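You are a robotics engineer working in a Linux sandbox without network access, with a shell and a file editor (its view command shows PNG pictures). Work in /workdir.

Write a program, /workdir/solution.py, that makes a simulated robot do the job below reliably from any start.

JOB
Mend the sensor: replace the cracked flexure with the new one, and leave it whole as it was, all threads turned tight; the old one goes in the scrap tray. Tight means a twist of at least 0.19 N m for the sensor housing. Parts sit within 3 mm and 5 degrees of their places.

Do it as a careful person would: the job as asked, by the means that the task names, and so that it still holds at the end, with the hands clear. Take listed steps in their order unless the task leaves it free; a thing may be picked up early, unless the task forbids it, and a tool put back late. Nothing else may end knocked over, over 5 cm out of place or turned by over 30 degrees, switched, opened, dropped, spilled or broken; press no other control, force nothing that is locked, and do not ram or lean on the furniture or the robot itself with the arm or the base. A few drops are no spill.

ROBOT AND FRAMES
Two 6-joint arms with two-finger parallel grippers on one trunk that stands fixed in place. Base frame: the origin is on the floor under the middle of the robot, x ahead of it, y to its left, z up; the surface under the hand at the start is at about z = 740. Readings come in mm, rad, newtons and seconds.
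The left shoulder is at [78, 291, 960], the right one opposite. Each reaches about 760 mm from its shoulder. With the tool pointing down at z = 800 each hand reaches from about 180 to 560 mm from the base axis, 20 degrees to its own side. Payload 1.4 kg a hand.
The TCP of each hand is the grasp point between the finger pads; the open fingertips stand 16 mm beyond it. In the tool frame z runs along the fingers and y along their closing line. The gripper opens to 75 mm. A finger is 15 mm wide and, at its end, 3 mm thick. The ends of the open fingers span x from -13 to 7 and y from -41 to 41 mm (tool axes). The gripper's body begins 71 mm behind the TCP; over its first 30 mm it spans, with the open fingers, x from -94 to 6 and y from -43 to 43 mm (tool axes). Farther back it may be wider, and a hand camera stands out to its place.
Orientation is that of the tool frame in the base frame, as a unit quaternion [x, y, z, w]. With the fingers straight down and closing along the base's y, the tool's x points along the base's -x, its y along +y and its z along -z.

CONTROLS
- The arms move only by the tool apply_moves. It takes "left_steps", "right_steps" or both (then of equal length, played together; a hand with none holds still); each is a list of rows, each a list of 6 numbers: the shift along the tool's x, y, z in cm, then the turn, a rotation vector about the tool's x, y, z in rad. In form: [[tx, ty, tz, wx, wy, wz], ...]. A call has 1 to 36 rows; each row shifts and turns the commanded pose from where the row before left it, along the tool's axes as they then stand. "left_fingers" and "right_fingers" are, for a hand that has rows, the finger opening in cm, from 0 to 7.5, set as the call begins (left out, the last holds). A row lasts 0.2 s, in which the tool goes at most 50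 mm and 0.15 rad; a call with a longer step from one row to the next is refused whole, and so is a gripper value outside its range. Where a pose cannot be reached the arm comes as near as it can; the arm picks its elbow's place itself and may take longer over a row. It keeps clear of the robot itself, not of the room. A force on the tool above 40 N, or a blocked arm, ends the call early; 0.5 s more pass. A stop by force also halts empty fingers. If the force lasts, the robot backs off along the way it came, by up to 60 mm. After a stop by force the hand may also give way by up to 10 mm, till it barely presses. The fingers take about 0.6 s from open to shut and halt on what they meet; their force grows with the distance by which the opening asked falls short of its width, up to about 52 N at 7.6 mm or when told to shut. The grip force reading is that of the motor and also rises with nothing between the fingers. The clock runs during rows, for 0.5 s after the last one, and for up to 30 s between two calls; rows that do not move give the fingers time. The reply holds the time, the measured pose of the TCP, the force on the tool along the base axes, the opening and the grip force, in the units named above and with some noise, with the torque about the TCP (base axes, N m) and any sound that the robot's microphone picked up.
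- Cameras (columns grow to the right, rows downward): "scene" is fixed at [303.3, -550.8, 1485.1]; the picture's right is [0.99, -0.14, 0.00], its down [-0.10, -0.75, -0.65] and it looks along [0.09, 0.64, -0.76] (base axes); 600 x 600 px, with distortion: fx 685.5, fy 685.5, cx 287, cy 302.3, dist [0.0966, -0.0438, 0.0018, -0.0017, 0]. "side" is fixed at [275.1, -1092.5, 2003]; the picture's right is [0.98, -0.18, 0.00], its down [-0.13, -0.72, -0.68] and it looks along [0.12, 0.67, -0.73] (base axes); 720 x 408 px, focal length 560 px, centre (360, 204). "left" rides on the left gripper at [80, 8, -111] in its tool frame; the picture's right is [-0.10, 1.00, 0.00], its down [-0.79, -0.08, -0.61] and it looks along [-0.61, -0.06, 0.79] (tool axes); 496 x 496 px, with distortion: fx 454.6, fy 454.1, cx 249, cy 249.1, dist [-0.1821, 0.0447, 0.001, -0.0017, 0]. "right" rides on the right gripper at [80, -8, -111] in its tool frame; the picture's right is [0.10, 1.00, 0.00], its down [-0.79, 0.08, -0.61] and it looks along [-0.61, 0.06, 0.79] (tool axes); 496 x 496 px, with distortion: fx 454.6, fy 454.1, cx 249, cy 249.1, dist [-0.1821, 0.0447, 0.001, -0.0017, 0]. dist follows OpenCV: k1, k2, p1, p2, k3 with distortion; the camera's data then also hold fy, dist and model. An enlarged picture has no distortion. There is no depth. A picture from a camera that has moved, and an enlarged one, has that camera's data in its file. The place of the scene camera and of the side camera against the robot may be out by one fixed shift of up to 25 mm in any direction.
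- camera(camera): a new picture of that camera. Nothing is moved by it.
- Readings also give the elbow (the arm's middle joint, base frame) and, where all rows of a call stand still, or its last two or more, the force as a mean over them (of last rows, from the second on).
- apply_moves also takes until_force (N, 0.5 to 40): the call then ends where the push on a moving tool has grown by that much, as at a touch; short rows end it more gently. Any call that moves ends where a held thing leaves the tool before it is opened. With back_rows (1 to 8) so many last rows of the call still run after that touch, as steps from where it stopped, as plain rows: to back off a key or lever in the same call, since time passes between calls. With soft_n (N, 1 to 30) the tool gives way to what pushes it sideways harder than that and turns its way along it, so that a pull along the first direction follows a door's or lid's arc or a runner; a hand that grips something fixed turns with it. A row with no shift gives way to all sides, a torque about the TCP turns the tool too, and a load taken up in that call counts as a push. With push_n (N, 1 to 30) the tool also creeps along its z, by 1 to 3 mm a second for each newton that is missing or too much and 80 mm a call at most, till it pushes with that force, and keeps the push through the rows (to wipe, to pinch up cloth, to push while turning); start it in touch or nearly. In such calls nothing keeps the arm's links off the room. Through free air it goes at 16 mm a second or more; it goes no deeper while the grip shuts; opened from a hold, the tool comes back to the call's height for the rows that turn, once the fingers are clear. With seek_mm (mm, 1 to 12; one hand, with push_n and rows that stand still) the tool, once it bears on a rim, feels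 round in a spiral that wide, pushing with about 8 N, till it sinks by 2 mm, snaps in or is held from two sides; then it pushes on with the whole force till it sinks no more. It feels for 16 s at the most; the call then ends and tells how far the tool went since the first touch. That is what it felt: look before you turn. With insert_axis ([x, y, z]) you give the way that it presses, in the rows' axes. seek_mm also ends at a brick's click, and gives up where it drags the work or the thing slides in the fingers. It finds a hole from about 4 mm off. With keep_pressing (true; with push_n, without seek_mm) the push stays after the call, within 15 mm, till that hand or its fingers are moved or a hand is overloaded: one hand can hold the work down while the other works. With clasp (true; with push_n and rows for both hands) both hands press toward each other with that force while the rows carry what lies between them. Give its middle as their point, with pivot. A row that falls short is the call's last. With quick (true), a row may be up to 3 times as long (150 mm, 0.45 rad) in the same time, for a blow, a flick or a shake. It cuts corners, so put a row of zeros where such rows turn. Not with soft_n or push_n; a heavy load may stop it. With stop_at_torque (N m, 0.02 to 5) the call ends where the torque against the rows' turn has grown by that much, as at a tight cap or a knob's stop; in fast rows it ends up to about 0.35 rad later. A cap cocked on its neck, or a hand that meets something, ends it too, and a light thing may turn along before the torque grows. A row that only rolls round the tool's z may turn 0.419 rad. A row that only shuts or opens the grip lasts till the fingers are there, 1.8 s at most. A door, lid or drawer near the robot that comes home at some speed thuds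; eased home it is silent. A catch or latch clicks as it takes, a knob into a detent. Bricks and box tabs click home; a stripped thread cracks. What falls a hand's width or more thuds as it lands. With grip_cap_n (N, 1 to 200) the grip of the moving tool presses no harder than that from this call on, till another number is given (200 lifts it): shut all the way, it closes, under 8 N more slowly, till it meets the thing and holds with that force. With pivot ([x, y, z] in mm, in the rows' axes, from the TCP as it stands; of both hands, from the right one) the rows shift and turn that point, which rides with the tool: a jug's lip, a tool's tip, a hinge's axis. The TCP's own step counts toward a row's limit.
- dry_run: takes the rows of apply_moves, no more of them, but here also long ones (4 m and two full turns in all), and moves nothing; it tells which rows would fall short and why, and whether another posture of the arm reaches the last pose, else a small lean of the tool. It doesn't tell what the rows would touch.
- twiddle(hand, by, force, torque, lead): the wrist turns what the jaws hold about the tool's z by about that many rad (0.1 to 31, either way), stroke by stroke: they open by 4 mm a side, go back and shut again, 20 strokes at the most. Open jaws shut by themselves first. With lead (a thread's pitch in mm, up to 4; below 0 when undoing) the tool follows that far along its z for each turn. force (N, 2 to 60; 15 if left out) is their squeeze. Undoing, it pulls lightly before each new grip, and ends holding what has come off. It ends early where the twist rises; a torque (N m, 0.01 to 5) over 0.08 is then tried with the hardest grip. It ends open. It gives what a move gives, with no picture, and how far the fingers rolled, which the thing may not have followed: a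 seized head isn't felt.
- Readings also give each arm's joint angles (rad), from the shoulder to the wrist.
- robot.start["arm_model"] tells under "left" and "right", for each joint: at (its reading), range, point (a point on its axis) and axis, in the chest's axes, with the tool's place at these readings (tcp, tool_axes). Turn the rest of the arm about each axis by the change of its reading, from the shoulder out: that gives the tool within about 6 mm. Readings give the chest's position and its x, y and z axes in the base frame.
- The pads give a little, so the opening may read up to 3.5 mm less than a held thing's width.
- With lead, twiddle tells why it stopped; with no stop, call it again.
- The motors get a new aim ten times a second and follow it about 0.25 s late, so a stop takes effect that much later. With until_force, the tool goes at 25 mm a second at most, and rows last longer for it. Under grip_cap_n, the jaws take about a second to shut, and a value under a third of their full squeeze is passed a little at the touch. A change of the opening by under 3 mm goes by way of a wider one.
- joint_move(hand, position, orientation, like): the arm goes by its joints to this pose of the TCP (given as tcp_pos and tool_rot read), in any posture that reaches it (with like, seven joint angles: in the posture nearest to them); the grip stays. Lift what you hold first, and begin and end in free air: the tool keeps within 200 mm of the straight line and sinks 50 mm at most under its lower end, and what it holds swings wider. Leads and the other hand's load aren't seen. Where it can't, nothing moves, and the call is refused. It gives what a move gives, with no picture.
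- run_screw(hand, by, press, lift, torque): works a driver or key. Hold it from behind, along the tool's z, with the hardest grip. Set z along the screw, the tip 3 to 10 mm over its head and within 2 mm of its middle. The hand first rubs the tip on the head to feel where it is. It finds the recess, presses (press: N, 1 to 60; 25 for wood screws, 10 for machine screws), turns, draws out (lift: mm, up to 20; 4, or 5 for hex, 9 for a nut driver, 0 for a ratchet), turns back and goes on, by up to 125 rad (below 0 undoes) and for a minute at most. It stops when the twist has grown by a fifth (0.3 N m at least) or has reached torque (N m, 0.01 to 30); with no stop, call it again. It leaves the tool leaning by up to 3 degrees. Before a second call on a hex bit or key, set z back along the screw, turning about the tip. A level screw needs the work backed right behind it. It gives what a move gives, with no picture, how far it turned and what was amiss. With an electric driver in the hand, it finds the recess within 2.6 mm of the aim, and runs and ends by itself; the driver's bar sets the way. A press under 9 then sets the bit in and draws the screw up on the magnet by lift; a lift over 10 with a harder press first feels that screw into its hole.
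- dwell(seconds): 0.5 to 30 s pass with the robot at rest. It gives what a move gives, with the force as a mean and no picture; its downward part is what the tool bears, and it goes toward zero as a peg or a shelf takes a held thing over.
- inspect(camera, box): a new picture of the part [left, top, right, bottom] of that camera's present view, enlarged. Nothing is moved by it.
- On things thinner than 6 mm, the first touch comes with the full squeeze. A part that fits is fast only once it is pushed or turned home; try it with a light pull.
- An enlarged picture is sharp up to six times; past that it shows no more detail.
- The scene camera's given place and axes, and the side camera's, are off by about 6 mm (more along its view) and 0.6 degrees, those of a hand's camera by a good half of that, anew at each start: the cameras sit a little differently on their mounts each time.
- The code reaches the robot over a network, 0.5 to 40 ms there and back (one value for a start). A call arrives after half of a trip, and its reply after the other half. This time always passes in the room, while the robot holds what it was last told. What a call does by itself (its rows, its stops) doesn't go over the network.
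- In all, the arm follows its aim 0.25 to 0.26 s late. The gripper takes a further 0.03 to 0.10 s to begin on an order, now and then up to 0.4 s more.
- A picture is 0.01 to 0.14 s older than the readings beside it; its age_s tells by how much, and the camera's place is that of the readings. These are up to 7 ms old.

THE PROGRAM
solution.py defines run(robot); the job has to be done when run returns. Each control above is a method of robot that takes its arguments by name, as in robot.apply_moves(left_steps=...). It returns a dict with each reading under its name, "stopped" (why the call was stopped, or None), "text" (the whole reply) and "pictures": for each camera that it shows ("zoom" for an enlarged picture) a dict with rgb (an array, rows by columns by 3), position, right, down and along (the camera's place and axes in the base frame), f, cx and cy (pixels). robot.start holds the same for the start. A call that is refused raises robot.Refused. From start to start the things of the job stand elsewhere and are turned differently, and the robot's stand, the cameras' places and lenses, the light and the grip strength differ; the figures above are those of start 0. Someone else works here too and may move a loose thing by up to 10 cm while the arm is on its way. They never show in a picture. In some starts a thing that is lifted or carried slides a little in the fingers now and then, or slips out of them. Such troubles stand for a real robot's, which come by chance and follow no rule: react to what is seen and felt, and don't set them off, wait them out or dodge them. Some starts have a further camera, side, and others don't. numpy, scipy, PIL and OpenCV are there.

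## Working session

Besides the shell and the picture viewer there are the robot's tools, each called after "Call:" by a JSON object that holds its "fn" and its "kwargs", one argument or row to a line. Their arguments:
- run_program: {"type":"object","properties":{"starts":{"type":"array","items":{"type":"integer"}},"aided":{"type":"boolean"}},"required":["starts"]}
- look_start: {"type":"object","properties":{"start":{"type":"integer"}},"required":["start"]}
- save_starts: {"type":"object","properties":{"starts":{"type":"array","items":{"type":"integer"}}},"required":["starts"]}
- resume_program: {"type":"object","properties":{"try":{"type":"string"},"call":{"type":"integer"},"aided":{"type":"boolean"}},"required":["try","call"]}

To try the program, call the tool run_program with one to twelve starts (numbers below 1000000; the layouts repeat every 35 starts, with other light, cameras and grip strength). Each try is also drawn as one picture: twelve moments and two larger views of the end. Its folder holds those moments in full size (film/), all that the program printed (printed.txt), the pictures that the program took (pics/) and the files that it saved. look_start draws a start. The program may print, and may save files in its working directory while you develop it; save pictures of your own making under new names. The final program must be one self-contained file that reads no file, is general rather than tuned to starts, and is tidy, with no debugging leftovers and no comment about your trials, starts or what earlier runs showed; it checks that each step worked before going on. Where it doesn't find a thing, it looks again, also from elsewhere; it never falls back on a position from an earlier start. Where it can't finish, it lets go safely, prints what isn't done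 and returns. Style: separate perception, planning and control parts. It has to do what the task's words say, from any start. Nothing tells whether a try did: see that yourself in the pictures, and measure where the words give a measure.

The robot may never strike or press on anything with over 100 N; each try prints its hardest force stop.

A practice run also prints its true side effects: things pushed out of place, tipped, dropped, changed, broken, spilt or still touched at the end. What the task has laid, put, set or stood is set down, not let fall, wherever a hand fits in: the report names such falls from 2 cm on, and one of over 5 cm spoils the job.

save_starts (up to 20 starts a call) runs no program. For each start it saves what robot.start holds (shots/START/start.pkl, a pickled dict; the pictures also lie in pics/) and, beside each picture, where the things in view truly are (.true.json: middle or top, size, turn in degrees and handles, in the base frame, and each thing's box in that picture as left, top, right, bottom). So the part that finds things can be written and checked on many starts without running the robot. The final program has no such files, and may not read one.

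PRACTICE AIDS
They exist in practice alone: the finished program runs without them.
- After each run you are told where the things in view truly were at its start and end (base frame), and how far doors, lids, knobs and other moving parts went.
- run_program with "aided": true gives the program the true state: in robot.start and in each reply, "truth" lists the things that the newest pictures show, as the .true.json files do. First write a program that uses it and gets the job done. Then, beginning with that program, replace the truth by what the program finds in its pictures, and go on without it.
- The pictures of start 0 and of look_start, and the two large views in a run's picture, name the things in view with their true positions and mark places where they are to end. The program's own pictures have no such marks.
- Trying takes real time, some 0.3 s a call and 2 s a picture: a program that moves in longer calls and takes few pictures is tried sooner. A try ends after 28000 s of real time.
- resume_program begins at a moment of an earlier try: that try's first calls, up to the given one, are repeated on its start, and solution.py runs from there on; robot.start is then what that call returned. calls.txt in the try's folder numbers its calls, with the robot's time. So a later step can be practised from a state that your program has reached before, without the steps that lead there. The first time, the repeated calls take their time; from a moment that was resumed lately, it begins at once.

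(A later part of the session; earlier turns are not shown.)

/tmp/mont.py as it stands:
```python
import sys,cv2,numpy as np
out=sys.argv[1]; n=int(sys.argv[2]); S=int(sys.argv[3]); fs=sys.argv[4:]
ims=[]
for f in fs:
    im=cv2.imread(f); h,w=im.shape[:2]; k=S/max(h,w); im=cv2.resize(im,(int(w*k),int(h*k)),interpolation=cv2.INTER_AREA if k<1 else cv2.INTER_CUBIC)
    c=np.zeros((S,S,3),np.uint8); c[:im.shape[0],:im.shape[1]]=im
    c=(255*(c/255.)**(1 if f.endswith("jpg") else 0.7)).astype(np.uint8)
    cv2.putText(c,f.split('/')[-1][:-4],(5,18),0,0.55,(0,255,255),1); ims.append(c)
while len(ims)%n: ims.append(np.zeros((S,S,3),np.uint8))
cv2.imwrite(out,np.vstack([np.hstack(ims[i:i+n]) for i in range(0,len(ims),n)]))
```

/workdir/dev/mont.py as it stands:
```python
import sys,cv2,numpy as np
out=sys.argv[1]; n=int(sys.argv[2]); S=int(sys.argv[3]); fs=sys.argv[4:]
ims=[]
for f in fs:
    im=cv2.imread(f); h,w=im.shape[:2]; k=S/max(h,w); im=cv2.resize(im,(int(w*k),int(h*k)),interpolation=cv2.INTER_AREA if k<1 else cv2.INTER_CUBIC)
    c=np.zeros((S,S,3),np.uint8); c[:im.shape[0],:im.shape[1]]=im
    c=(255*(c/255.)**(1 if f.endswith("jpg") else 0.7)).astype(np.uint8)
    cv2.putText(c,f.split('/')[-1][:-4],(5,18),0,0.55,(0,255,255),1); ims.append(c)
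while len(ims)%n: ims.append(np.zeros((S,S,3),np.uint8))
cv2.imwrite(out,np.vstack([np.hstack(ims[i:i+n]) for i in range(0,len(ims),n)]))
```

Call:
{"fn": "run_program", "kwargs": {
  "starts": [173,174,175,176,177,178,179,180,181,182,183,184]
}}

```text
start 173: the program ran to its end; ended at 518 s after 279 calls; force stops 0; side effects: none; picture: runs/047_start173/film.png
truly, at the start (base frame, mm): new flexure middle [226.0, -25.0, 746.0], turned 19.0 degrees; stylus middle [375.0, 40.0, 821.0], turned -90.0 degrees; sensor housing middle [375.0, 40.0, 793.0], turned -90.0 degrees; scrap tray top [324.0, 220.0, 744.0], turned -73.0 degrees; scrap tray middle [324.0, 220.0, 752.0], turned -73.0 degrees; green spares board middle [335.0, -125.0, 758.0], turned -90.0 degrees; pattern projector middle [210.0, -275.0, 771.0], turned -90.0 degrees; diffuser ring middle [292.0, -282.0, 751.0], turned -90.0 degrees; ring light middle [380.0, -282.0, 752.0], turned -90.0 degrees; grey projector board middle [340.0, -320.0, 748.0], turned -90.0 degrees; camera middle [465.0, -282.0, 766.0], turned -90.0 degrees; lens cap middle [385.0, -362.0, 752.0], turned -90.0 degrees; force sensor leaflet middle [628.0, -6.0, 873.0], turned -89.0 degrees; long lens middle [465.0, -360.0, 774.0], turned -90.0 degrees
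truly, at the end (base frame, mm): new flexure middle [375.0, 40.0, 778.0], turned 91.0 degrees; stylus middle [375.0, 40.0, 821.0], turned -70.0 degrees; sensor housing middle [375.0, 40.0, 793.0], turned 48.0 degrees; cracked flexure middle [324.0, 221.0, 750.0], turned -33.0 degrees; scrap tray top [324.0, 220.0, 744.0], turned -73.0 degrees; diffuser ring middle [292.0, -282.0, 751.0], turned -90.0 degrees; ring light middle [380.0, -282.0, 752.0], turned -90.0 degrees; pattern projector middle [210.0, -275.0, 771.0], turned -90.0 degrees; long lens middle [465.0, -360.0, 774.0], turned -90.0 degrees; lens cap middle [385.0, -362.0, 752.0], turned -90.0 degrees; grey projector board middle [340.0, -320.0, 748.0], turned -90.0 degrees; camera middle [465.0, -282.0, 766.0], turned -90.0 degrees; scrap tray middle [324.0, 220.0, 752.0], turned -73.0 degrees; green spares board middle [334.0, -124.0, 758.0], turned -89.0 degrees
The housing resists with 0.60 N m.
The sensor is mended and the cracked flexure lies in the scrap tray.

start 174: the program ran to its end; ended at 537 s after 300 calls; force stops 0; side effects: none; picture: runs/047_start174/film.png
truly, at the start (base frame, mm): new flexure middle [453.0, -187.0, 752.0], turned 39.0 degrees; stylus middle [425.0, -10.0, 821.0], turned -90.0 degrees; sensor housing middle [425.0, -10.0, 793.0], turned -90.0 degrees; scrap tray top [445.0, 186.0, 744.0], turned -74.0 degrees; green spares board middle [374.0, -201.0, 758.0], turned -93.0 degrees; pattern projector middle [260.0, -325.0, 771.0], turned -90.0 degrees; diffuser ring middle [342.0, -332.0, 751.0], turned -90.0 degrees; scrap tray middle [445.0, 186.0, 752.0], turned -74.0 degrees; ring light middle [430.0, -332.0, 752.0], turned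 -90.0 degrees; marker ball middle [250.0, -390.0, 761.0], turned -90.0 degrees; grey projector board middle [390.0, -370.0, 748.0], turned -90.0 degrees; knurled nut middle [305.0, -415.0, 754.0], turned -90.0 degrees; spacer middle [360.0, -415.0, 761.0], turned -90.0 degrees; camera middle [515.0, -332.0, 766.0], turned -90.0 degrees; long lens middle [515.0, -410.0, 774.0], turned -90.0 degrees
truly, at the end (base frame, mm): new flexure middle [425.0, -10.0, 778.0], turned 90.0 degrees; stylus middle [426.0, -10.0, 821.0], turned -80.0 degrees; sensor housing middle [425.0, -10.0, 793.0], turned -16.0 degrees; cracked flexure middle [446.0, 187.0, 750.0], turned -54.0 degrees; scrap tray top [445.0, 186.0, 744.0], turned -74.0 degrees; pattern projector middle [260.0, -325.0, 771.0], turned -90.0 degrees; diffuser ring middle [342.0, -332.0, 751.0], turned -90.0 degrees; marker ball middle [250.0, -390.0, 761.0], turned -90.0 degrees; spacer middle [360.0, -415.0, 761.0], turned -90.0 degrees; knurled nut middle [305.0, -415.0, 754.0], turned -90.0 degrees; grey projector board middle [390.0, -370.0, 748.0], turned -90.0 degrees; green spares board middle [373.0, -201.0, 758.0], turned -93.0 degrees; scrap tray middle [445.0, 186.0, 752.0], turned -74.0 degrees
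The housing resists with 0.56 N m.
The sensor is mended and the cracked flexure lies in the scrap tray.

start 175: the program ran to its end; ended at 521 s after 282 calls; force stops 0; side effects: none; picture: runs/047_start175/film.png
truly, at the start (base frame, mm): new flexure middle [312.0, -195.0, 746.0], turned 34.0 degrees; stylus middle [375.0, 40.0, 821.0], turned -90.0 degrees; sensor housing middle [375.0, 40.0, 793.0], turned -90.0 degrees; scrap tray top [381.0, 227.0, 744.0], turned -113.0 degrees; scrap tray middle [381.0, 227.0, 752.0], turned -113.0 degrees; green spares board middle [335.0, -125.0, 758.0], turned -90.0 degrees; pattern projector middle [210.0, -275.0, 771.0], turned -90.0 degrees; diffuser ring middle [292.0, -282.0, 751.0], turned -90.0 degrees; ring light middle [380.0, -282.0, 752.0], turned -90.0 degrees; marker ball middle [200.0, -340.0, 761.0], turned -90.0 degrees; grey projector board middle [340.0, -320.0, 748.0], turned -90.0 degrees; camera middle [465.0, -282.0, 766.0], turned -90.0 degrees; spacer middle [310.0, -365.0, 761.0], turned -90.0 degrees; knurled nut middle [255.0, -365.0, 754.0], turned -90.0 degrees; lens cap middle [385.0, -362.0, 752.0], turned -90.0 degrees; long lens middle [465.0, -360.0, 774.0], turned -90.0 degrees
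truly, at the end (base frame, mm): new flexure middle [375.0, 41.0, 778.0], turned 90.0 degrees; stylus middle [375.0, 39.0, 822.0], turned -81.0 degrees; sensor housing middle [375.0, 40.0, 793.0], turned -49.0 degrees; cracked flexure middle [382.0, 226.0, 750.0], turned -22.0 degrees; scrap tray top [381.0, 227.0, 744.0], turned -113.0 degrees; spacer middle [310.0, -365.0, 761.0], turned -90.0 degrees; diffuser ring middle [292.0, -282.0, 751.0], turned -90.0 degrees; ring light middle [380.0, -282.0, 752.0], turned -90.0 degrees; pattern projector middle [210.0, -275.0, 771.0], turned -90.0 degrees; long lens middle [465.0, -360.0, 774.0], turned -90.0 degrees; lens cap middle [385.0, -362.0, 752.0], turned -90.0 degrees; knurled nut middle [255.0, -365.0, 754.0], turned -90.0 degrees; grey projector board middle [340.0, -320.0, 748.0], turned -90.0 degrees; marker ball middle [200.0, -340.0, 761.0], turned -90.0 degrees; scrap tray middle [381.0, 227.0, 752.0], turned -113.0 degrees; camera middle [465.0, -282.0, 766.0], turned -90.0 degrees
The housing resists with 0.42 N m.
The sensor is mended and the cracked flexure lies in the scrap tray.

start 176: the program ran to its end; ended at 696 s after 374 calls; force stops 0; side effects: none; picture: runs/047_start176/film.png
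truly, at the start (base frame, mm): new flexure middle [222.0, -186.0, 752.0], turned -80.0 degrees; stylus middle [375.0, -10.0, 821.0], turned -90.0 degrees; sensor housing middle [375.0, -10.0, 793.0], turned -90.0 degrees; scrap tray top [429.0, 149.0, 744.0], turned -119.0 degrees; green spares board middle [289.0, -198.0, 758.0], turned -89.0 degrees; pattern projector middle [210.0, -325.0, 771.0], turned -90.0 degrees; diffuser ring middle [292.0, -332.0, 751.0], turned -90.0 degrees; ring light middle [380.0, -332.0, 752.0], turned -90.0 degrees; scrap tray middle [429.0, 149.0, 752.0], turned -119.0 degrees; grey projector board middle [340.0, -370.0, 748.0], turned -90.0 degrees; camera middle [465.0, -332.0, 766.0], turned -90.0 degrees; marker ball middle [200.0, -390.0, 761.0], turned -90.0 degrees; spacer middle [310.0, -415.0, 761.0], turned -90.0 degrees; knurled nut middle [255.0, -415.0, 754.0], turned -90.0 degrees; lens cap middle [385.0, -412.0, 752.0], turned -90.0 degrees; long lens middle [465.0, -410.0, 774.0], turned -90.0 degrees
truly, at the end (base frame, mm): new flexure middle [375.0, -10.0, 778.0], turned 89.0 degrees; stylus middle [376.0, -10.0, 821.0], turned -90.0 degrees; sensor housing middle [375.0, -10.0, 793.0], turned -56.0 degrees; cracked flexure middle [432.0, 146.0, 750.0], turned -79.0 degrees; scrap tray top [429.0, 149.0, 744.0], turned -119.0 degrees; ring light middle [380.0, -332.0, 752.0], turned -90.0 degrees; diffuser ring middle [292.0, -332.0, 751.0], turned -90.0 degrees; camera middle [465.0, -332.0, 766.0], turned -90.0 degrees; long lens middle [465.0, -410.0, 774.0], turned -90.0 degrees; spacer middle [310.0, -415.0, 761.0], turned -90.0 degrees; grey projector board middle [340.0, -370.0, 748.0], turned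 -90.0 degrees; lens cap middle [385.0, -412.0, 752.0], turned -90.0 degrees; pattern projector middle [210.0, -325.0, 771.0], turned -90.0 degrees; knurled nut middle [255.0, -415.0, 754.0], turned -90.0 degrees; green spares board middle [289.0, -198.0, 758.0], turned -90.0 degrees; marker ball middle [200.0, -390.0, 761.0], turned -90.0 degrees
Trying again: the housing is not where it was.
The housing resists with 0.75 N m.
The sensor is mended and the cracked flexure lies in the scrap tray.

start 177: the program ran to its end; ended at 585 s after 335 calls; force stops 0; side effects: none; picture: runs/047_start177/film.png
truly, at the start (base frame, mm): new flexure middle [340.0, -44.0, 746.0], turned -123.0 degrees; stylus middle [475.0, -10.0, 821.0], turned -90.0 degrees; sensor housing middle [475.0, -10.0, 793.0], turned -90.0 degrees; scrap tray top [538.0, 127.0, 744.0], turned -119.0 degrees; green spares board middle [435.0, -175.0, 758.0], turned -90.0 degrees; pattern projector middle [310.0, -325.0, 771.0], turned -90.0 degrees; scrap tray middle [538.0, 127.0, 752.0], turned -119.0 degrees; diffuser ring middle [392.0, -332.0, 751.0], turned -90.0 degrees; marker ball middle [300.0, -390.0, 761.0], turned -90.0 degrees; ring light middle [480.0, -332.0, 752.0], turned -90.0 degrees; knurled nut middle [355.0, -415.0, 754.0], turned -90.0 degrees; grey projector board middle [440.0, -370.0, 748.0], turned -90.0 degrees
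truly, at the end (base frame, mm): new flexure middle [475.0, -10.0, 778.0], turned -90.0 degrees; gauge board middle [475.0, -10.0, 800.0], turned -89.0 degrees; pressure ring middle [475.0, -11.0, 811.0], turned -90.0 degrees; stylus middle [475.0, -10.0, 821.0], turned -80.0 degrees; sensor housing middle [475.0, -10.0, 793.0], turned -159.0 degrees; scrap tray top [538.0, 127.0, 744.0], turned -119.0 degrees; pattern projector middle [310.0, -325.0, 771.0], turned -90.0 degrees; marker ball middle [300.0, -390.0, 761.0], turned -90.0 degrees; diffuser ring middle [392.0, -332.0, 751.0], turned -90.0 degrees; knurled nut middle [355.0, -415.0, 754.0], turned -90.0 degrees; spacer middle [410.0, -415.0, 761.0], turned -90.0 degrees; grey projector board middle [440.0, -370.0, 748.0], turned -90.0 degrees; ring light middle [480.0, -332.0, 752.0], turned -90.0 degrees; green spares board middle [435.0, -175.0, 758.0], turned -90.0 degrees; lens cap middle [485.0, -412.0, 752.0], turned -90.0 degrees; camera middle [565.0, -332.0, 766.0], turned -90.0 degrees
The housing resists with 0.55 N m.
The sensor is mended and the cracked flexure lies in the scrap tray.

start 178: the program ran to its end; ended at 518 s after 287 calls; force stops 0; side effects: none; picture: runs/047_start178/film.png
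truly, at the start (base frame, mm): new flexure middle [254.0, 36.0, 746.0], turned 126.0 degrees; stylus middle [375.0, 40.0, 821.0], turned -90.0 degrees; sensor housing middle [375.0, 40.0, 793.0], turned -90.0 degrees; scrap tray top [434.0, 246.0, 744.0], turned -82.0 degrees; green spares board middle [335.0, -125.0, 758.0], turned -90.0 degrees; scrap tray middle [434.0, 246.0, 752.0], turned -82.0 degrees; pattern projector middle [210.0, -275.0, 771.0], turned -90.0 degrees; diffuser ring middle [292.0, -282.0, 751.0], turned -90.0 degrees; ring light middle [380.0, -282.0, 752.0], turned -90.0 degrees; grey projector board middle [340.0, -320.0, 748.0], turned -90.0 degrees; camera middle [465.0, -282.0, 766.0], turned -90.0 degrees; spacer middle [310.0, -365.0, 761.0], turned -90.0 degrees; lens cap middle [385.0, -362.0, 752.0], turned -90.0 degrees; long lens middle [465.0, -360.0, 774.0], turned -90.0 degrees
truly, at the end (base frame, mm): new flexure middle [375.0, 40.0, 778.0], turned 90.0 degrees; stylus middle [375.0, 39.0, 821.0], turned -90.0 degrees; sensor housing middle [375.0, 40.0, 793.0], turned -36.0 degrees; cracked flexure middle [434.0, 247.0, 750.0], turned 9.0 degrees; scrap tray top [434.0, 246.0, 744.0], turned -82.0 degrees; spacer middle [310.0, -365.0, 761.0], turned -90.0 degrees; diffuser ring middle [292.0, -282.0, 751.0], turned -90.0 degrees; ring light middle [380.0, -282.0, 752.0], turned -90.0 degrees; pattern projector middle [210.0, -275.0, 771.0], turned -90.0 degrees; long lens middle [465.0, -360.0, 774.0], turned -90.0 degrees; lens cap middle [385.0, -362.0, 752.0], turned -90.0 degrees; grey projector board middle [340.0, -320.0, 748.0], turned -90.0 degrees; camera middle [465.0, -282.0, 766.0], turned -90.0 degrees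; scrap tray middle [434.0, 246.0, 752.0], turned -82.0 degrees; green spares board middle [335.0, -125.0, 758.0], turned -90.0 degrees
The housing resists with 0.74 N m.
The sensor is mended and the cracked flexure lies in the scrap tray.

start 179: the program ran to its end; ended at 559 s after 313 calls; force stops 0; side effects: none; picture: runs/047_start179/film.png
truly, at the start (base frame, mm): new flexure middle [284.0, 106.0, 746.0], turned -111.0 degrees; stylus middle [425.0, 140.0, 821.0], turned -90.0 degrees; sensor housing middle [425.0, 140.0, 793.0], turned -90.0 degrees; scrap tray top [418.0, 351.0, 744.0], turned -96.0 degrees; spacer middle [360.0, -265.0, 761.0], turned -90.0 degrees; lens cap middle [435.0, -262.0, 752.0], turned -90.0 degrees; grey projector board middle [390.0, -220.0, 748.0], turned -90.0 degrees; long lens middle [515.0, -260.0, 774.0], turned -90.0 degrees; knurled nut middle [305.0, -265.0, 754.0], turned -90.0 degrees; ring light middle [430.0, -182.0, 752.0], turned -90.0 degrees; diffuser ring middle [342.0, -182.0, 751.0], turned -90.0 degrees; marker ball middle [250.0, -240.0, 761.0], turned -90.0 degrees; camera middle [515.0, -182.0, 766.0], turned -90.0 degrees; camera head base middle [375.0, -470.0, 772.0], turned -90.0 degrees; pattern projector middle [260.0, -175.0, 771.0], turned -90.0 degrees; face plate middle [520.0, -470.0, 760.0], turned -90.0 degrees
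truly, at the end (base frame, mm): new flexure middle [425.0, 140.0, 778.0], turned -90.0 degrees; stylus middle [425.0, 140.0, 821.0], turned -59.0 degrees; sensor housing middle [425.0, 140.0, 793.0], turned -27.0 degrees; cracked flexure middle [422.0, 353.0, 750.0], turned -96.0 degrees; scrap tray top [418.0, 351.0, 744.0], turned -96.0 degrees; spacer middle [360.0, -265.0, 761.0], turned -90.0 degrees; knurled nut middle [305.0, -265.0, 754.0], turned -90.0 degrees; marker ball middle [250.0, -240.0, 761.0], turned -90.0 degrees; pattern projector middle [260.0, -175.0, 771.0], turned -90.0 degrees; lens cap middle [435.0, -262.0, 752.0], turned -90.0 degrees; diffuser ring middle [342.0, -182.0, 751.0], turned -90.0 degrees; grey projector board middle [390.0, -220.0, 748.0], turned -90.0 degrees; scrap tray middle [418.0, 351.0, 752.0], turned -96.0 degrees; long lens middle [515.0, -260.0, 774.0], turned -90.0 degrees; ring light middle [430.0, -182.0, 752.0], turned -90.0 degrees; camera head base middle [375.0, -470.0, 772.0], turned -90.0 degrees
The housing resists with 0.52 N m.
The sensor is mended and the cracked flexure lies in the scrap tray.

start 180: the program ran to its end; ended at 510 s after 292 calls; force stops 0; side effects: none; picture: runs/047_start180/film.png
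truly, at the start (base frame, mm): new flexure middle [322.0, 188.0, 746.0], turned 129.0 degrees; stylus middle [375.0, 40.0, 821.0], turned -90.0 degrees; sensor housing middle [375.0, 40.0, 793.0], turned -90.0 degrees; scrap tray top [441.0, 195.0, 744.0], turned -82.0 degrees; ring light middle [380.0, -282.0, 752.0], turned -90.0 degrees; camera middle [465.0, -282.0, 766.0], turned -90.0 degrees; long lens middle [465.0, -360.0, 774.0], turned -90.0 degrees; lens cap middle [385.0, -362.0, 752.0], turned -90.0 degrees; grey projector board middle [340.0, -320.0, 748.0], turned -90.0 degrees; spacer middle [310.0, -365.0, 761.0], turned -90.0 degrees; diffuser ring middle [292.0, -282.0, 751.0], turned -90.0 degrees; knurled nut middle [255.0, -365.0, 754.0], turned -90.0 degrees; pattern projector middle [210.0, -275.0, 771.0], turned -90.0 degrees; green spares board middle [335.0, -125.0, 758.0], turned -90.0 degrees; marker ball middle [200.0, -340.0, 761.0], turned -90.0 degrees; face plate middle [470.0, -570.0, 760.0], turned -90.0 degrees
truly, at the end (base frame, mm): new flexure middle [375.0, 40.0, 778.0], turned 90.0 degrees; stylus middle [375.0, 39.0, 821.0], turned -79.0 degrees; sensor housing middle [375.0, 40.0, 793.0], turned 47.0 degrees; cracked flexure middle [442.0, 195.0, 750.0], turned -93.0 degrees; scrap tray top [441.0, 195.0, 744.0], turned -82.0 degrees; spacer middle [310.0, -365.0, 761.0], turned -90.0 degrees; diffuser ring middle [292.0, -282.0, 751.0], turned -90.0 degrees; ring light middle [380.0, -282.0, 752.0], turned -90.0 degrees; pattern projector middle [210.0, -275.0, 771.0], turned -90.0 degrees; lens cap middle [385.0, -362.0, 752.0], turned -90.0 degrees; long lens middle [465.0, -360.0, 774.0], turned -90.0 degrees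; knurled nut middle [255.0, -365.0, 754.0], turned -90.0 degrees; grey projector board middle [340.0, -320.0, 748.0], turned -90.0 degrees; marker ball middle [200.0, -340.0, 761.0], turned -90.0 degrees; camera middle [465.0, -282.0, 766.0], turned -90.0 degrees; scrap tray middle [441.0, 195.0, 752.0], turned -82.0 degrees
The housing resists with 0.50 N m.
The sensor is mended and the cracked flexure lies in the scrap tray.

start 181: the program ran to its end; ended at 553 s after 291 calls; force stops 0; side effects: none; picture: runs/047_start181/film.png
truly, at the start (base frame, mm): new flexure middle [283.0, -84.0, 746.0], turned 104.0 degrees; stylus middle [425.0, -10.0, 821.0], turned -90.0 degrees; sensor housing middle [425.0, -10.0, 793.0], turned -90.0 degrees; scrap tray top [486.0, 167.0, 744.0], turned -114.0 degrees; green spares board middle [385.0, -175.0, 758.0], turned -90.0 degrees; scrap tray middle [486.0, 167.0, 752.0], turned -114.0 degrees; pattern projector middle [260.0, -325.0, 771.0], turned -90.0 degrees; diffuser ring middle [342.0, -332.0, 751.0], turned -90.0 degrees; marker ball middle [250.0, -390.0, 761.0], turned -90.0 degrees; ring light middle [430.0, -332.0, 752.0], turned -90.0 degrees; grey projector board middle [390.0, -370.0, 748.0], turned -90.0 degrees; knurled nut middle [305.0, -415.0, 754.0], turned -90.0 degrees; spacer middle [360.0, -415.0, 761.0], turned -90.0 degrees; camera middle [515.0, -332.0, 766.0], turned -90.0 degrees
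truly, at the end (base frame, mm): new flexure middle [425.0, -10.0, 778.0], turned 91.0 degrees; gauge board middle [425.0, -10.0, 800.0], turned -91.0 degrees; stylus middle [426.0, -10.0, 821.0], turned -70.0 degrees; sensor housing middle [425.0, -10.0, 793.0], turned 114.0 degrees; cracked flexure middle [490.0, 166.0, 750.0], turned -73.0 degrees; scrap tray top [486.0, 167.0, 744.0], turned -114.0 degrees; pattern projector middle [260.0, -325.0, 771.0], turned -90.0 degrees; diffuser ring middle [342.0, -332.0, 751.0], turned -90.0 degrees; marker ball middle [250.0, -390.0, 761.0], turned -90.0 degrees; spacer middle [360.0, -415.0, 761.0], turned -90.0 degrees; ring light middle [430.0, -332.0, 752.0], turned -90.0 degrees; knurled nut middle [305.0, -415.0, 754.0], turned -90.0 degrees; grey projector board middle [390.0, -370.0, 748.0], turned -90.0 degrees; green spares board middle [385.0, -175.0, 758.0], turned -90.0 degrees; lens cap middle [435.0, -412.0, 752.0], turned -90.0 degrees; camera middle [515.0, -332.0, 766.0], turned -90.0 degrees
The housing resists with 0.60 N m.
The sensor is mended and the cracked flexure lies in the scrap tray.

start 182: the program ran to its end; ended at 512 s after 273 calls; force stops 0; side effects: none; picture: runs/047_start182/film.png
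truly, at the start (base frame, mm): new flexure middle [284.0, 65.0, 746.0], turned -90.0 degrees; stylus middle [375.0, 90.0, 821.0], turned -90.0 degrees; sensor housing middle [375.0, 90.0, 793.0], turned -90.0 degrees; scrap tray top [467.0, 288.0, 744.0], turned -109.0 degrees; long lens middle [465.0, -310.0, 774.0], turned -90.0 degrees; lens cap middle [385.0, -312.0, 752.0], turned -90.0 degrees; ring light middle [380.0, -232.0, 752.0], turned -90.0 degrees; spacer middle [310.0, -315.0, 761.0], turned -90.0 degrees; camera middle [465.0, -232.0, 766.0], turned -90.0 degrees; grey projector board middle [340.0, -270.0, 748.0], turned -90.0 degrees; diffuser ring middle [292.0, -232.0, 751.0], turned -90.0 degrees; knurled nut middle [255.0, -315.0, 754.0], turned -90.0 degrees; marker ball middle [200.0, -290.0, 761.0], turned -90.0 degrees; pattern projector middle [210.0, -225.0, 771.0], turned -90.0 degrees; face plate middle [470.0, -520.0, 760.0], turned -90.0 degrees; camera head base middle [325.0, -520.0, 772.0], turned -90.0 degrees
truly, at the end (base frame, mm): new flexure middle [375.0, 90.0, 778.0], turned -90.0 degrees; stylus middle [375.0, 89.0, 822.0], turned -59.0 degrees; sensor housing middle [375.0, 90.0, 793.0], turned -30.0 degrees; cracked flexure middle [467.0, 290.0, 750.0], turned -29.0 degrees; scrap tray top [467.0, 288.0, 744.0], turned -109.0 degrees; spacer middle [310.0, -315.0, 761.0], turned -90.0 degrees; long lens middle [465.0, -310.0, 774.0], turned -90.0 degrees; lens cap middle [385.0, -312.0, 752.0], turned -90.0 degrees; knurled nut middle [255.0, -315.0, 754.0], turned -90.0 degrees; diffuser ring middle [292.0, -232.0, 751.0], turned -90.0 degrees; grey projector board middle [340.0, -270.0, 748.0], turned -90.0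 degrees; ring light middle [380.0, -232.0, 752.0], turned -90.0 degrees; marker ball middle [200.0, -290.0, 761.0], turned -90.0 degrees; pattern projector middle [210.0, -225.0, 771.0], turned -90.0 degrees; camera middle [465.0, -232.0, 766.0], turned -90.0 degrees; scrap tray middle [467.0, 288.0, 752.0], turned -109.0 degrees
The housing resists with 0.71 N m.
The sensor is mended and the cracked flexure lies in the scrap tray.

start 183: the program ran to its end; ended at 604 s after 347 calls; force stops 0; side effects: none; picture: runs/047_start183/film.png
truly, at the start (base frame, mm): new flexure middle [363.0, -24.0, 746.0], turned -13.0 degrees; stylus middle [475.0, -10.0, 821.0], turned -90.0 degrees; sensor housing middle [475.0, -10.0, 793.0], turned -90.0 degrees; scrap tray top [527.0, 147.0, 744.0], turned -91.0 degrees; marker ball middle [300.0, -390.0, 761.0], turned -90.0 degrees; knurled nut middle [355.0, -415.0, 754.0], turned -90.0 degrees; pattern projector middle [310.0, -325.0, 771.0], turned -90.0 degrees; spacer middle [410.0, -415.0, 761.0], turned -90.0 degrees; diffuser ring middle [392.0, -332.0, 751.0], turned -90.0 degrees; grey projector board middle [440.0, -370.0, 748.0], turned -90.0 degrees; lens cap middle [485.0, -412.0, 752.0], turned -90.0 degrees; camera head base middle [425.0, -620.0, 772.0], turned -90.0 degrees; ring light middle [480.0, -332.0, 752.0], turned -90.0 degrees; scrap tray middle [527.0, 147.0, 752.0], turned -91.0 degrees; long lens middle [565.0, -410.0, 774.0], turned -90.0 degrees; camera middle [565.0, -332.0, 766.0], turned -90.0 degrees
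truly, at the end (base frame, mm): new flexure middle [475.0, -10.0, 778.0], turned -90.0 degrees; stylus middle [476.0, -10.0, 821.0], turned -90.0 degrees; sensor housing middle [475.0, -10.0, 793.0], turned -131.0 degrees; cracked flexure middle [529.0, 148.0, 750.0], turned -71.0 degrees; scrap tray top [527.0, 147.0, 744.0], turned -91.0 degrees; pattern projector middle [310.0, -325.0, 771.0], turned -90.0 degrees; marker ball middle [300.0, -390.0, 761.0], turned -90.0 degrees; diffuser ring middle [392.0, -332.0, 751.0], turned -90.0 degrees; knurled nut middle [355.0, -415.0, 754.0], turned -90.0 degrees; spacer middle [410.0, -415.0, 761.0], turned -90.0 degrees; grey projector board middle [440.0, -370.0, 748.0], turned -90.0 degrees; ring light middle [480.0, -332.0, 752.0], turned -90.0 degrees; green spares board middle [435.0, -175.0, 758.0], turned -90.0 degrees; lens cap middle [485.0, -412.0, 752.0], turned -90.0 degrees; scrap tray middle [527.0, 147.0, 752.0], turned -91.0 degrees
The housing resists with 0.55 N m.
The sensor is mended and the cracked flexure lies in the scrap tray.

start 184: the program ran to its end; ended at 749 s after 412 calls; force stops 0; side effects: none; picture: runs/047_start184/film.png
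truly, at the start (base frame, mm): new flexure middle [462.0, 20.0, 746.0], turned 109.0 degrees; stylus middle [375.0, 90.0, 821.0], turned -90.0 degrees; sensor housing middle [375.0, 90.0, 793.0], turned -90.0 degrees; scrap tray top [376.0, 309.0, 744.0], turned -83.0 degrees; long lens middle [465.0, -310.0, 774.0], turned -90.0 degrees; lens cap middle [385.0, -312.0, 752.0], turned -90.0 degrees; ring light middle [380.0, -232.0, 752.0], turned -90.0 degrees; spacer middle [310.0, -315.0, 761.0], turned -90.0 degrees; grey projector board middle [340.0, -270.0, 748.0], turned -90.0 degrees; camera middle [465.0, -232.0, 766.0], turned -90.0 degrees; diffuser ring middle [292.0, -232.0, 751.0], turned -90.0 degrees; knurled nut middle [255.0, -315.0, 754.0], turned -90.0 degrees; marker ball middle [200.0, -290.0, 761.0], turned -90.0 degrees; pattern projector middle [210.0, -225.0, 771.0], turned -90.0 degrees; face plate middle [470.0, -520.0, 760.0], turned -90.0 degrees; green spares board middle [335.0, -75.0, 758.0], turned -90.0 degrees
truly, at the end (base frame, mm): new flexure middle [375.0, 90.0, 778.0], turned 90.0 degrees; stylus middle [375.0, 89.0, 821.0], turned -101.0 degrees; sensor housing middle [375.0, 90.0, 793.0], turned -25.0 degrees; cracked flexure middle [377.0, 308.0, 750.0], turned -2.0 degrees; scrap tray top [376.0, 309.0, 744.0], turned -83.0 degrees; spacer middle [310.0, -315.0, 761.0], turned -90.0 degrees; knurled nut middle [255.0, -315.0, 754.0], turned -90.0 degrees; lens cap middle [385.0, -312.0, 752.0], turned -90.0 degrees; scrap tray middle [376.0, 309.0, 752.0], turned -83.0 degrees; long lens middle [465.0, -310.0, 774.0], turned -90.0 degrees; diffuser ring middle [292.0, -232.0, 751.0], turned -90.0 degrees; marker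 ball middle [200.0, -290.0, 761.0], turned -90.0 degrees; grey projector board middle [340.0, -270.0, 748.0], turned -90.0 degrees; pattern projector middle [210.0, -225.0, 771.0], turned -90.0 degrees; ring light middle [380.0, -232.0, 752.0], turned -90.0 degrees; camera middle [465.0, -232.0, 766.0], turned -90.0 degrees
Trying again: the brass spacer has slid out of the fingers.
Trying again: the gauge board + pressure ring is not seen in the fingers.
Trying again: the new flexure is not where it was.
The housing resists with 0.50 N m.
The sensor is mended and the cracked flexure lies in the scrap tray.
```

```bash
cd /workdir; cp solution.py /workdir/old/final_047.py; ls runs/047_start177/pics | grep png | tail -3; ls runs/047_start184/film; for s in 176 184; do grep -n -i -E "left the tool|stopped" runs/047_start$s/calls.txt | head -5 | cut -c1-160; done; head -c 600 runs/047_start184/calls.txt; python dev/mont.py /tmp/m.png 4 420 $(for s in 173 174 175 176 177 178 179 180 181 182 183 184; do ls runs/047_start$s/pics/*.png | tail -1; done)
```

```text
367_right.png
373_right.png
376_right.png
00_0s.png
01_23s.png
02_61s.png
03_86s.png
04_118s.png
05_154s.png
06_227s.png
07_297s.png
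08_379s.png
09_474s.png
10_655s.png
11_749s.png
1 5.5 s dry_run
2 8.4 s apply_moves
3 8.7 s dry_run
4 12.2 s apply_moves
5 12.3 s camera
6 15.2 s dry_run
7 18.2 s apply_moves
8 18.2 s camera
9 19.4 s dry_run
10 23.4 s apply_moves
11 23.4 s camera
12 24.7 s dry_run
13 27.7 s apply_moves
14 27.7 s camera
15 28.8 s dry_run
16 34.8 s apply_moves
17 34.8 s camera
18 37.2 s dry_run
19 42.6 s apply_moves
20 42.9 s dry_run
21 46.3 s apply_moves
22 46.3 s camera
23 47.3 s dry_run
24 50.2 s apply_moves
25 50.3 s camera
26 51.1 s dry_run
27 55.5 s apply_moves
28 55.5 s camera
29 56.2 s dry_run
30 60.1 s apply_moves
31 60.2 s camera
32 60.9 s dry_run
3
```

View /tmp/m.png

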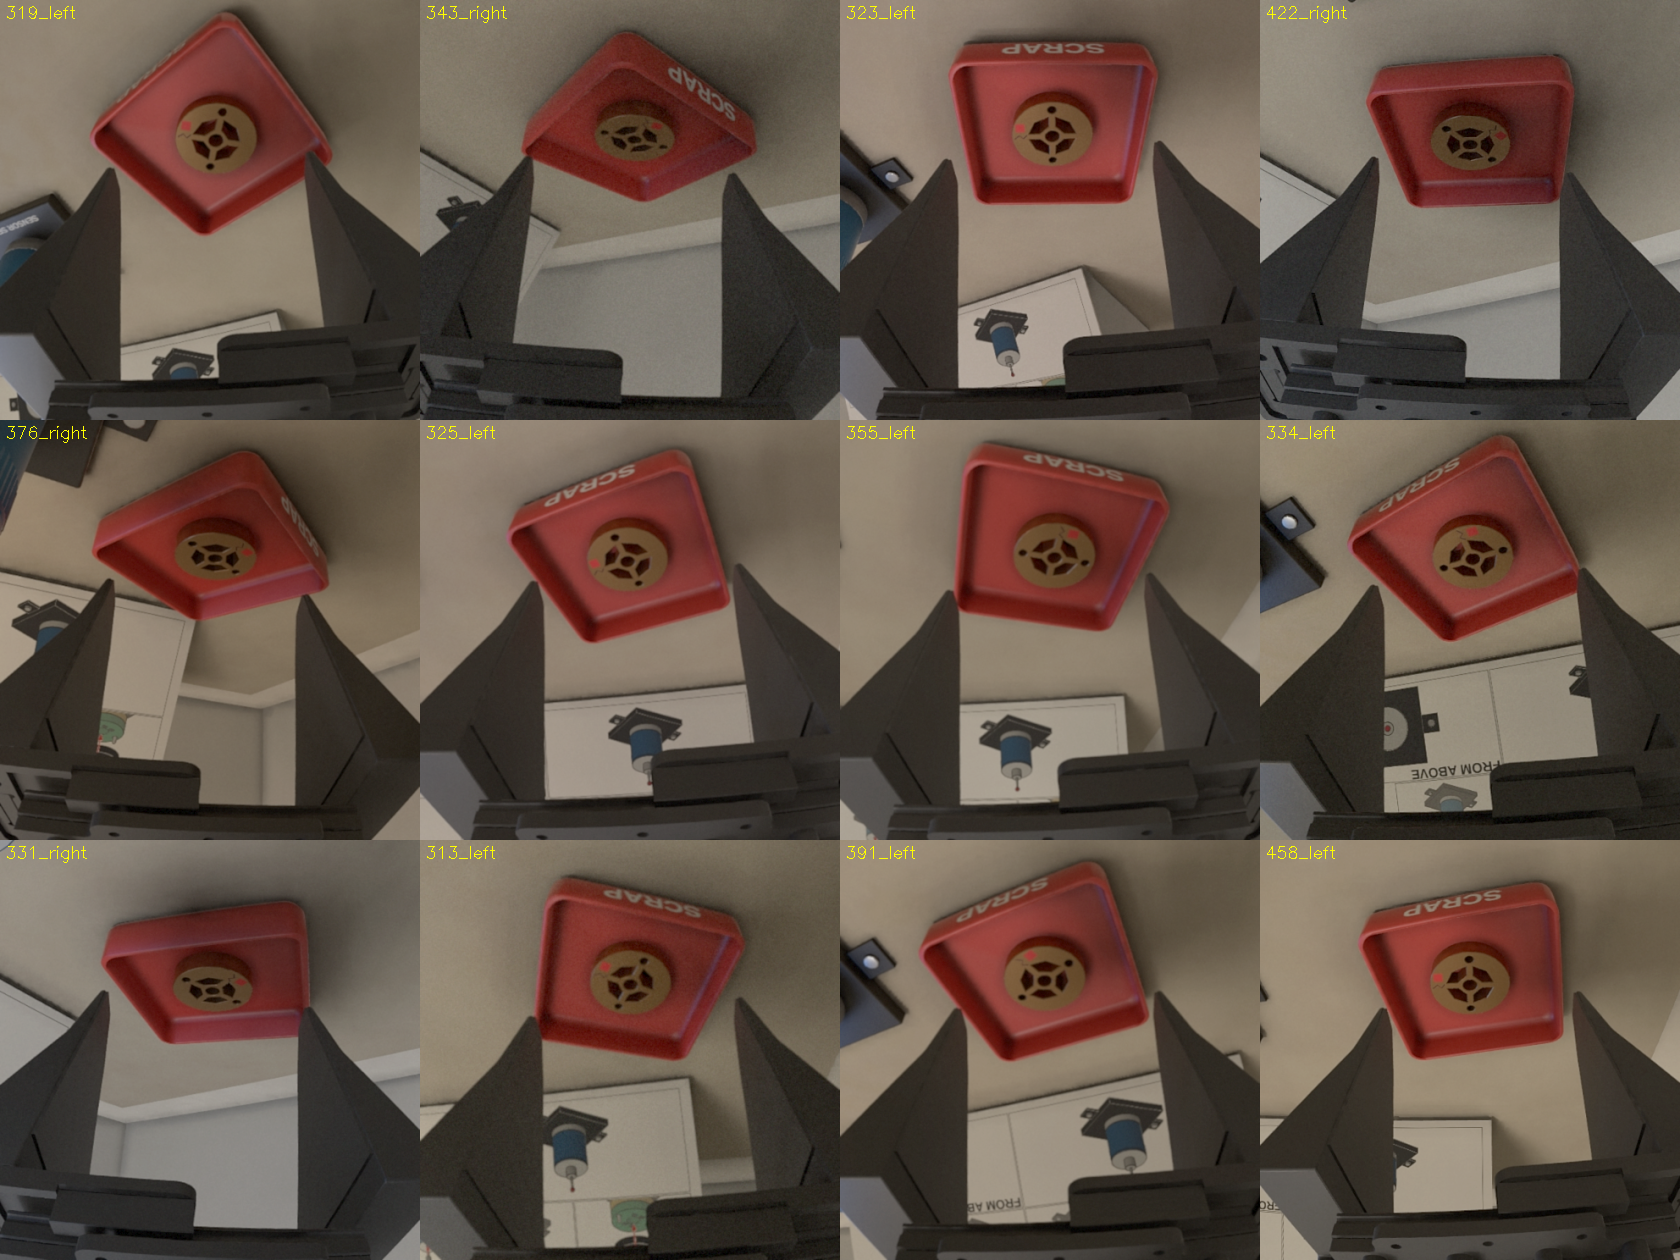

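```bash
cd /workdir; cmp solution.py old/final_047.py && echo same; ls runs | tail -15; echo; cat runs/047_start176/printed.txt | head -60; echo ------; cat runs/047_start184/printed.txt | head -80; ls runs/047_start184 runs/047_start184/pics | head -150
```

```text
same
046_start170
046_start171
046_start172
047_start173
047_start174
047_start175
047_start176
047_start177
047_start178
047_start179
047_start180
047_start181
047_start182
047_start183
047_start184

Trying again: the housing is not where it was.
The housing resists with 0.75 N m.
The sensor is mended and the cracked flexure lies in the scrap tray.
------
Trying again: the brass spacer has slid out of the fingers.
Trying again: the gauge board + pressure ring is not seen in the fingers.
Trying again: the new flexure is not where it was.
The housing resists with 0.50 N m.
The sensor is mended and the cracked flexure lies in the scrap tray.
runs/047_start184:
calls.txt
film
film.png
pics
printed.txt
solution.py

runs/047_start184/pics:
000_left.json
000_left.png
000_right.json
000_right.png
000_scene.json
000_scene.png
000_side.json
000_side.png
007_right.json
007_right.png
011_right.json
011_right.png
015_right.json
015_right.png
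018_right.json
018_right.png
023_right.json
023_right.png
029_left.json
029_left.png
033_left.json
033_left.png
037_left.json
037_left.png
040_left.json
040_left.png
044_left.json
044_left.png
048_left.json
048_left.png
051_left.json
051_left.png
053_left.json
053_left.png
059_left.json
059_left.png
063_left.json
063_left.png
065_left.json
065_left.png
072_left.json
072_left.png
076_left.json
076_left.png
079_left.json
079_left.png
083_left.json
083_left.png
085_left.json
085_left.png
087_left.json
087_left.png
096_left.json
096_left.png
103_left.json
103_left.png
134_left.json
134_left.png
137_left.json
137_left.png
142_left.json
142_left.png
146_left.json
146_left.png
148_left.json
148_left.png
150_left.json
150_left.png
155_left.json
155_left.png
157_left.json
157_left.png
160_left.json
160_left.png
164_left.json
164_left.png
167_left.json
167_left.png
169_left.json
169_left.png
173_left.json
173_left.png
184_left.json
184_left.png
187_left.json
187_left.png
191_left.json
191_left.png
193_left.json
193_left.png
195_left.json
195_left.png
199_left.json
199_left.png
203_left.json
203_left.png
208_left.json
208_left.png
211_left.json
211_left.png
214_left.json
214_left.png
218_left.json
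218_left.png
220_left.json
220_left.png
222_left.json
222_left.png
226_left.json
226_left.png
230_left.json
230_left.png
235_left.json
235_left.png
238_left.json
238_left.png
240_left.json
240_left.png
243_left.json
243_left.png
247_left.json
247_left.png
250_left.json
250_left.png
252_left.json
252_left.png
254_left.json
254_left.png
257_left.json
257_left.png
260_left.json
260_left.png
262_left.json
262_left.png
269_left.json
269_left.png
272_left.json
272_left.png
274_left.json
274_left.png
276_left.json
```

View /workdir/runs/047_start184/film.png

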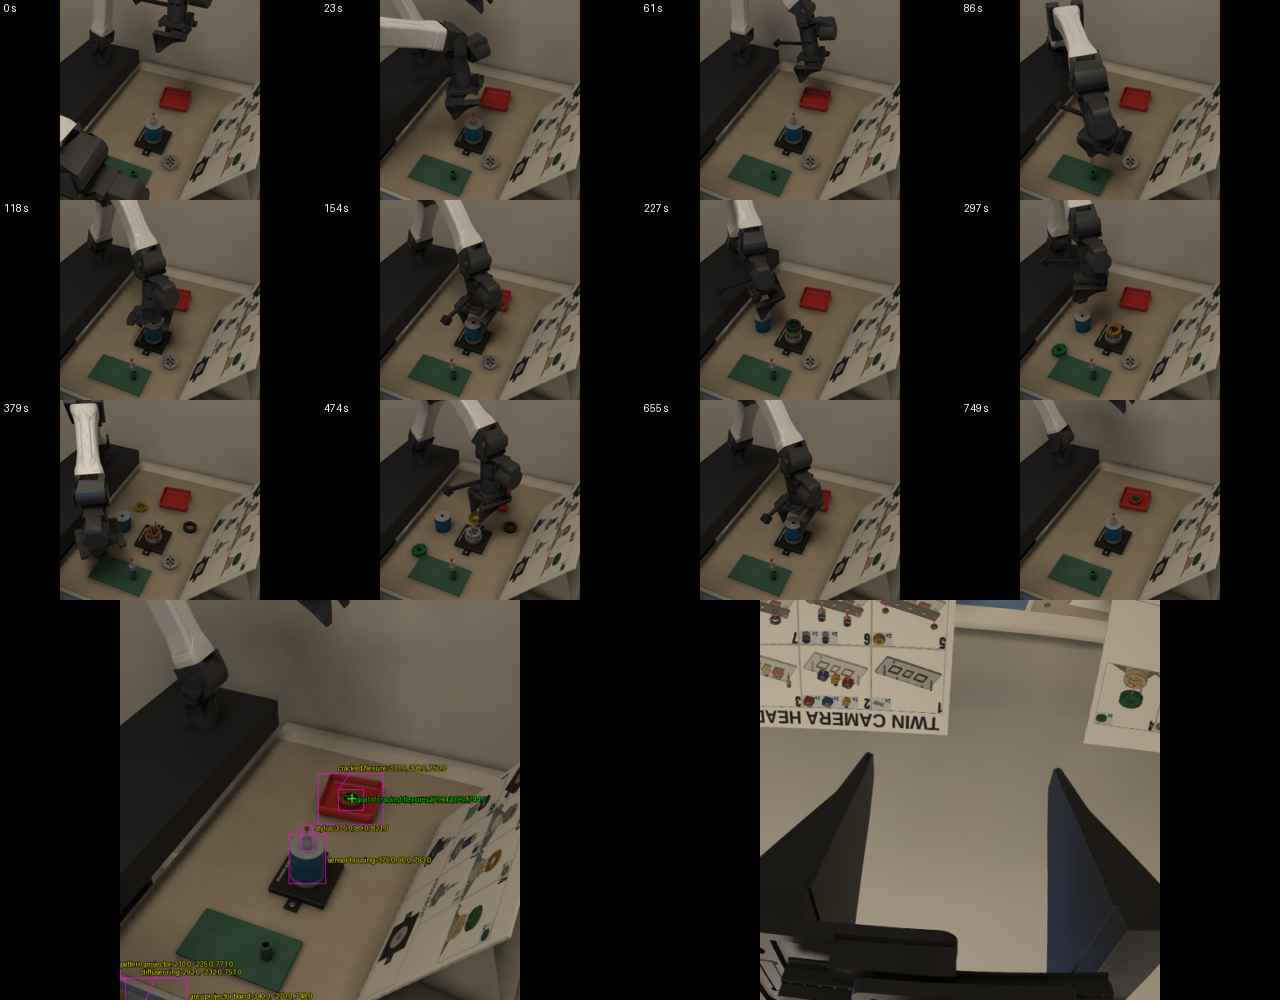

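```bash
cd /workdir; cut -c1-170 runs/047_start184/calls.txt | sed -n 150,330p | awk '{print substr($0,1,130)}' | head -190
```

```text
150 316.0 s apply_moves
151 316.0 s camera
152 323.4 s dry_run
153 325.8 s apply_moves
154 325.8 s camera
155 337.1 s dry_run
156 340.2 s apply_moves
157 340.3 s camera
158 343.0 s apply_moves
159 343.0 s camera
160 345.1 s apply_moves
161 345.1 s camera
162 346.2 s apply_moves
163 348.2 s apply_moves
164 350.9 s apply_moves
165 351.0 s camera
166 352.3 s dry_run
167 356.1 s apply_moves
168 356.1 s camera
169 357.7 s apply_moves
170 359.3 s apply_moves
171 360.7 s apply_moves
172 362.1 s apply_moves
173 362.1 s camera
174 362.8 s dry_run
175 365.6 s apply_moves
176 365.6 s camera
177 368.0 s dry_run
178 371.8 s apply_moves
179 371.8 s camera
180 379.3 s dry_run
181 383.2 s apply_moves
182 383.3 s camera
183 385.9 s apply_moves
184 386.0 s camera
185 388.1 s apply_moves
186 388.1 s camera
187 389.3 s apply_moves
188 391.4 s apply_moves
189 394.8 s apply_moves
190 394.8 s camera
191 395.5 s dry_run
192 399.9 s apply_moves
193 399.9 s camera
194 401.5 s apply_moves
195 404.8 s apply_moves
196 406.2 s apply_moves
197 407.6 s apply_moves
198 407.6 s camera
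199 408.4 s dry_run
200 412.2 s apply_moves
201 412.2 s camera
202 414.9 s apply_moves
203 415.0 s camera
204 416.0 s dry_run
205 418.8 s apply_moves
206 418.9 s camera
207 419.7 s dry_run
208 422.1 s apply_moves
209 422.1 s camera
210 423.2 s dry_run
211 425.2 s apply_moves
212 425.2 s camera
213 427.9 s apply_moves
214 427.9 s camera
215 430.1 s apply_moves
216 430.1 s camera
217 432.2 s apply_moves
218 433.8 s apply_moves
219 433.8 s camera
220 434.3 s dry_run
221 437.4 s apply_moves
222 437.5 s camera
223 439.0 s apply_moves
224 439.0 s camera
225 440.6 s apply_moves
226 441.9 s apply_moves
227 448.9 s apply_moves
228 451.1 s apply_moves
229 452.5 s apply_moves
230 452.6 s camera
231 453.4 s dry_run
232 459.0 s apply_moves
233 459.0 s camera
234 461.6 s apply_moves
235 461.6 s camera
236 463.7 s apply_moves
237 463.8 s camera
238 464.9 s apply_moves
239 465.8 s apply_moves
240 467.8 s apply_moves
241 469.3 s apply_moves
242 469.4 s camera
243 469.9 s dry_run
244 473.6 s apply_moves
245 473.7 s camera
246 475.2 s apply_moves
247 475.2 s camera
248 476.7 s apply_moves
249 477.6 s apply_moves
250 481.2 s apply_moves
251 482.6 s apply_moves
252 484.2 s apply_moves
253 484.2 s camera
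254 485.2 s dry_run
255 487.3 s apply_moves
256 487.4 s camera
257 490.1 s apply_moves
258 490.1 s camera
259 492.2 s apply_moves
260 492.2 s camera
261 493.4 s apply_moves
262 494.3 s apply_moves
263 495.3 s apply_moves
264 497.2 s apply_moves
265 498.8 s apply_moves
266 498.8 s camera
267 499.4 s dry_run
268 503.4 s apply_moves
269 503.4 s camera
270 505.0 s apply_moves
271 505.0 s camera
272 506.6 s apply_moves
273 509.4 s apply_moves
274 511.1 s apply_moves
275 512.5 s apply_moves
276 512.6 s camera
277 513.3 s dry_run
278 517.6 s apply_moves
279 517.7 s camera
280 520.2 s apply_moves
281 520.3 s camera
282 522.4 s apply_moves
283 522.4 s camera
284 523.5 s apply_moves
285 525.5 s apply_moves
286 527.0 s apply_moves
287 527.1 s camera
288 528.0 s dry_run
289 531.3 s apply_moves
290 531.4 s camera
291 533.1 s apply_moves
292 533.2 s camera
293 534.7 s apply_moves
294 535.6 s apply_moves
295 536.6 s apply_moves
296 537.5 s apply_moves
297 539.8 s apply_moves
298 541.1 s apply_moves
299 542.7 s apply_moves
300 542.8 s camera
301 543.8 s dry_run
302 546.8 s apply_moves
303 546.8 s camera
304 549.5 s apply_moves
305 549.5 s camera
306 551.8 s apply_moves
307 551.8 s camera
308 553.0 s apply_moves
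309 554.0 s apply_moves
310 554.9 s apply_moves
311 557.1 s apply_moves
312 558.6 s apply_moves
313 558.7 s camera
314 559.4 s dry_run
315 563.5 s apply_moves
316 563.6 s camera
317 565.2 s apply_moves
318 565.2 s camera
319 566.8 s apply_moves
320 571.4 s apply_moves
321 572.8 s apply_moves
322 573.5 s dry_run
323 577.5 s apply_moves
324 577.5 s camera
325 577.9 s dry_run
326 581.6 s apply_moves
327 581.7 s camera
328 582.0 s dry_run
329 585.8 s apply_moves
330 585.8 s camera
```

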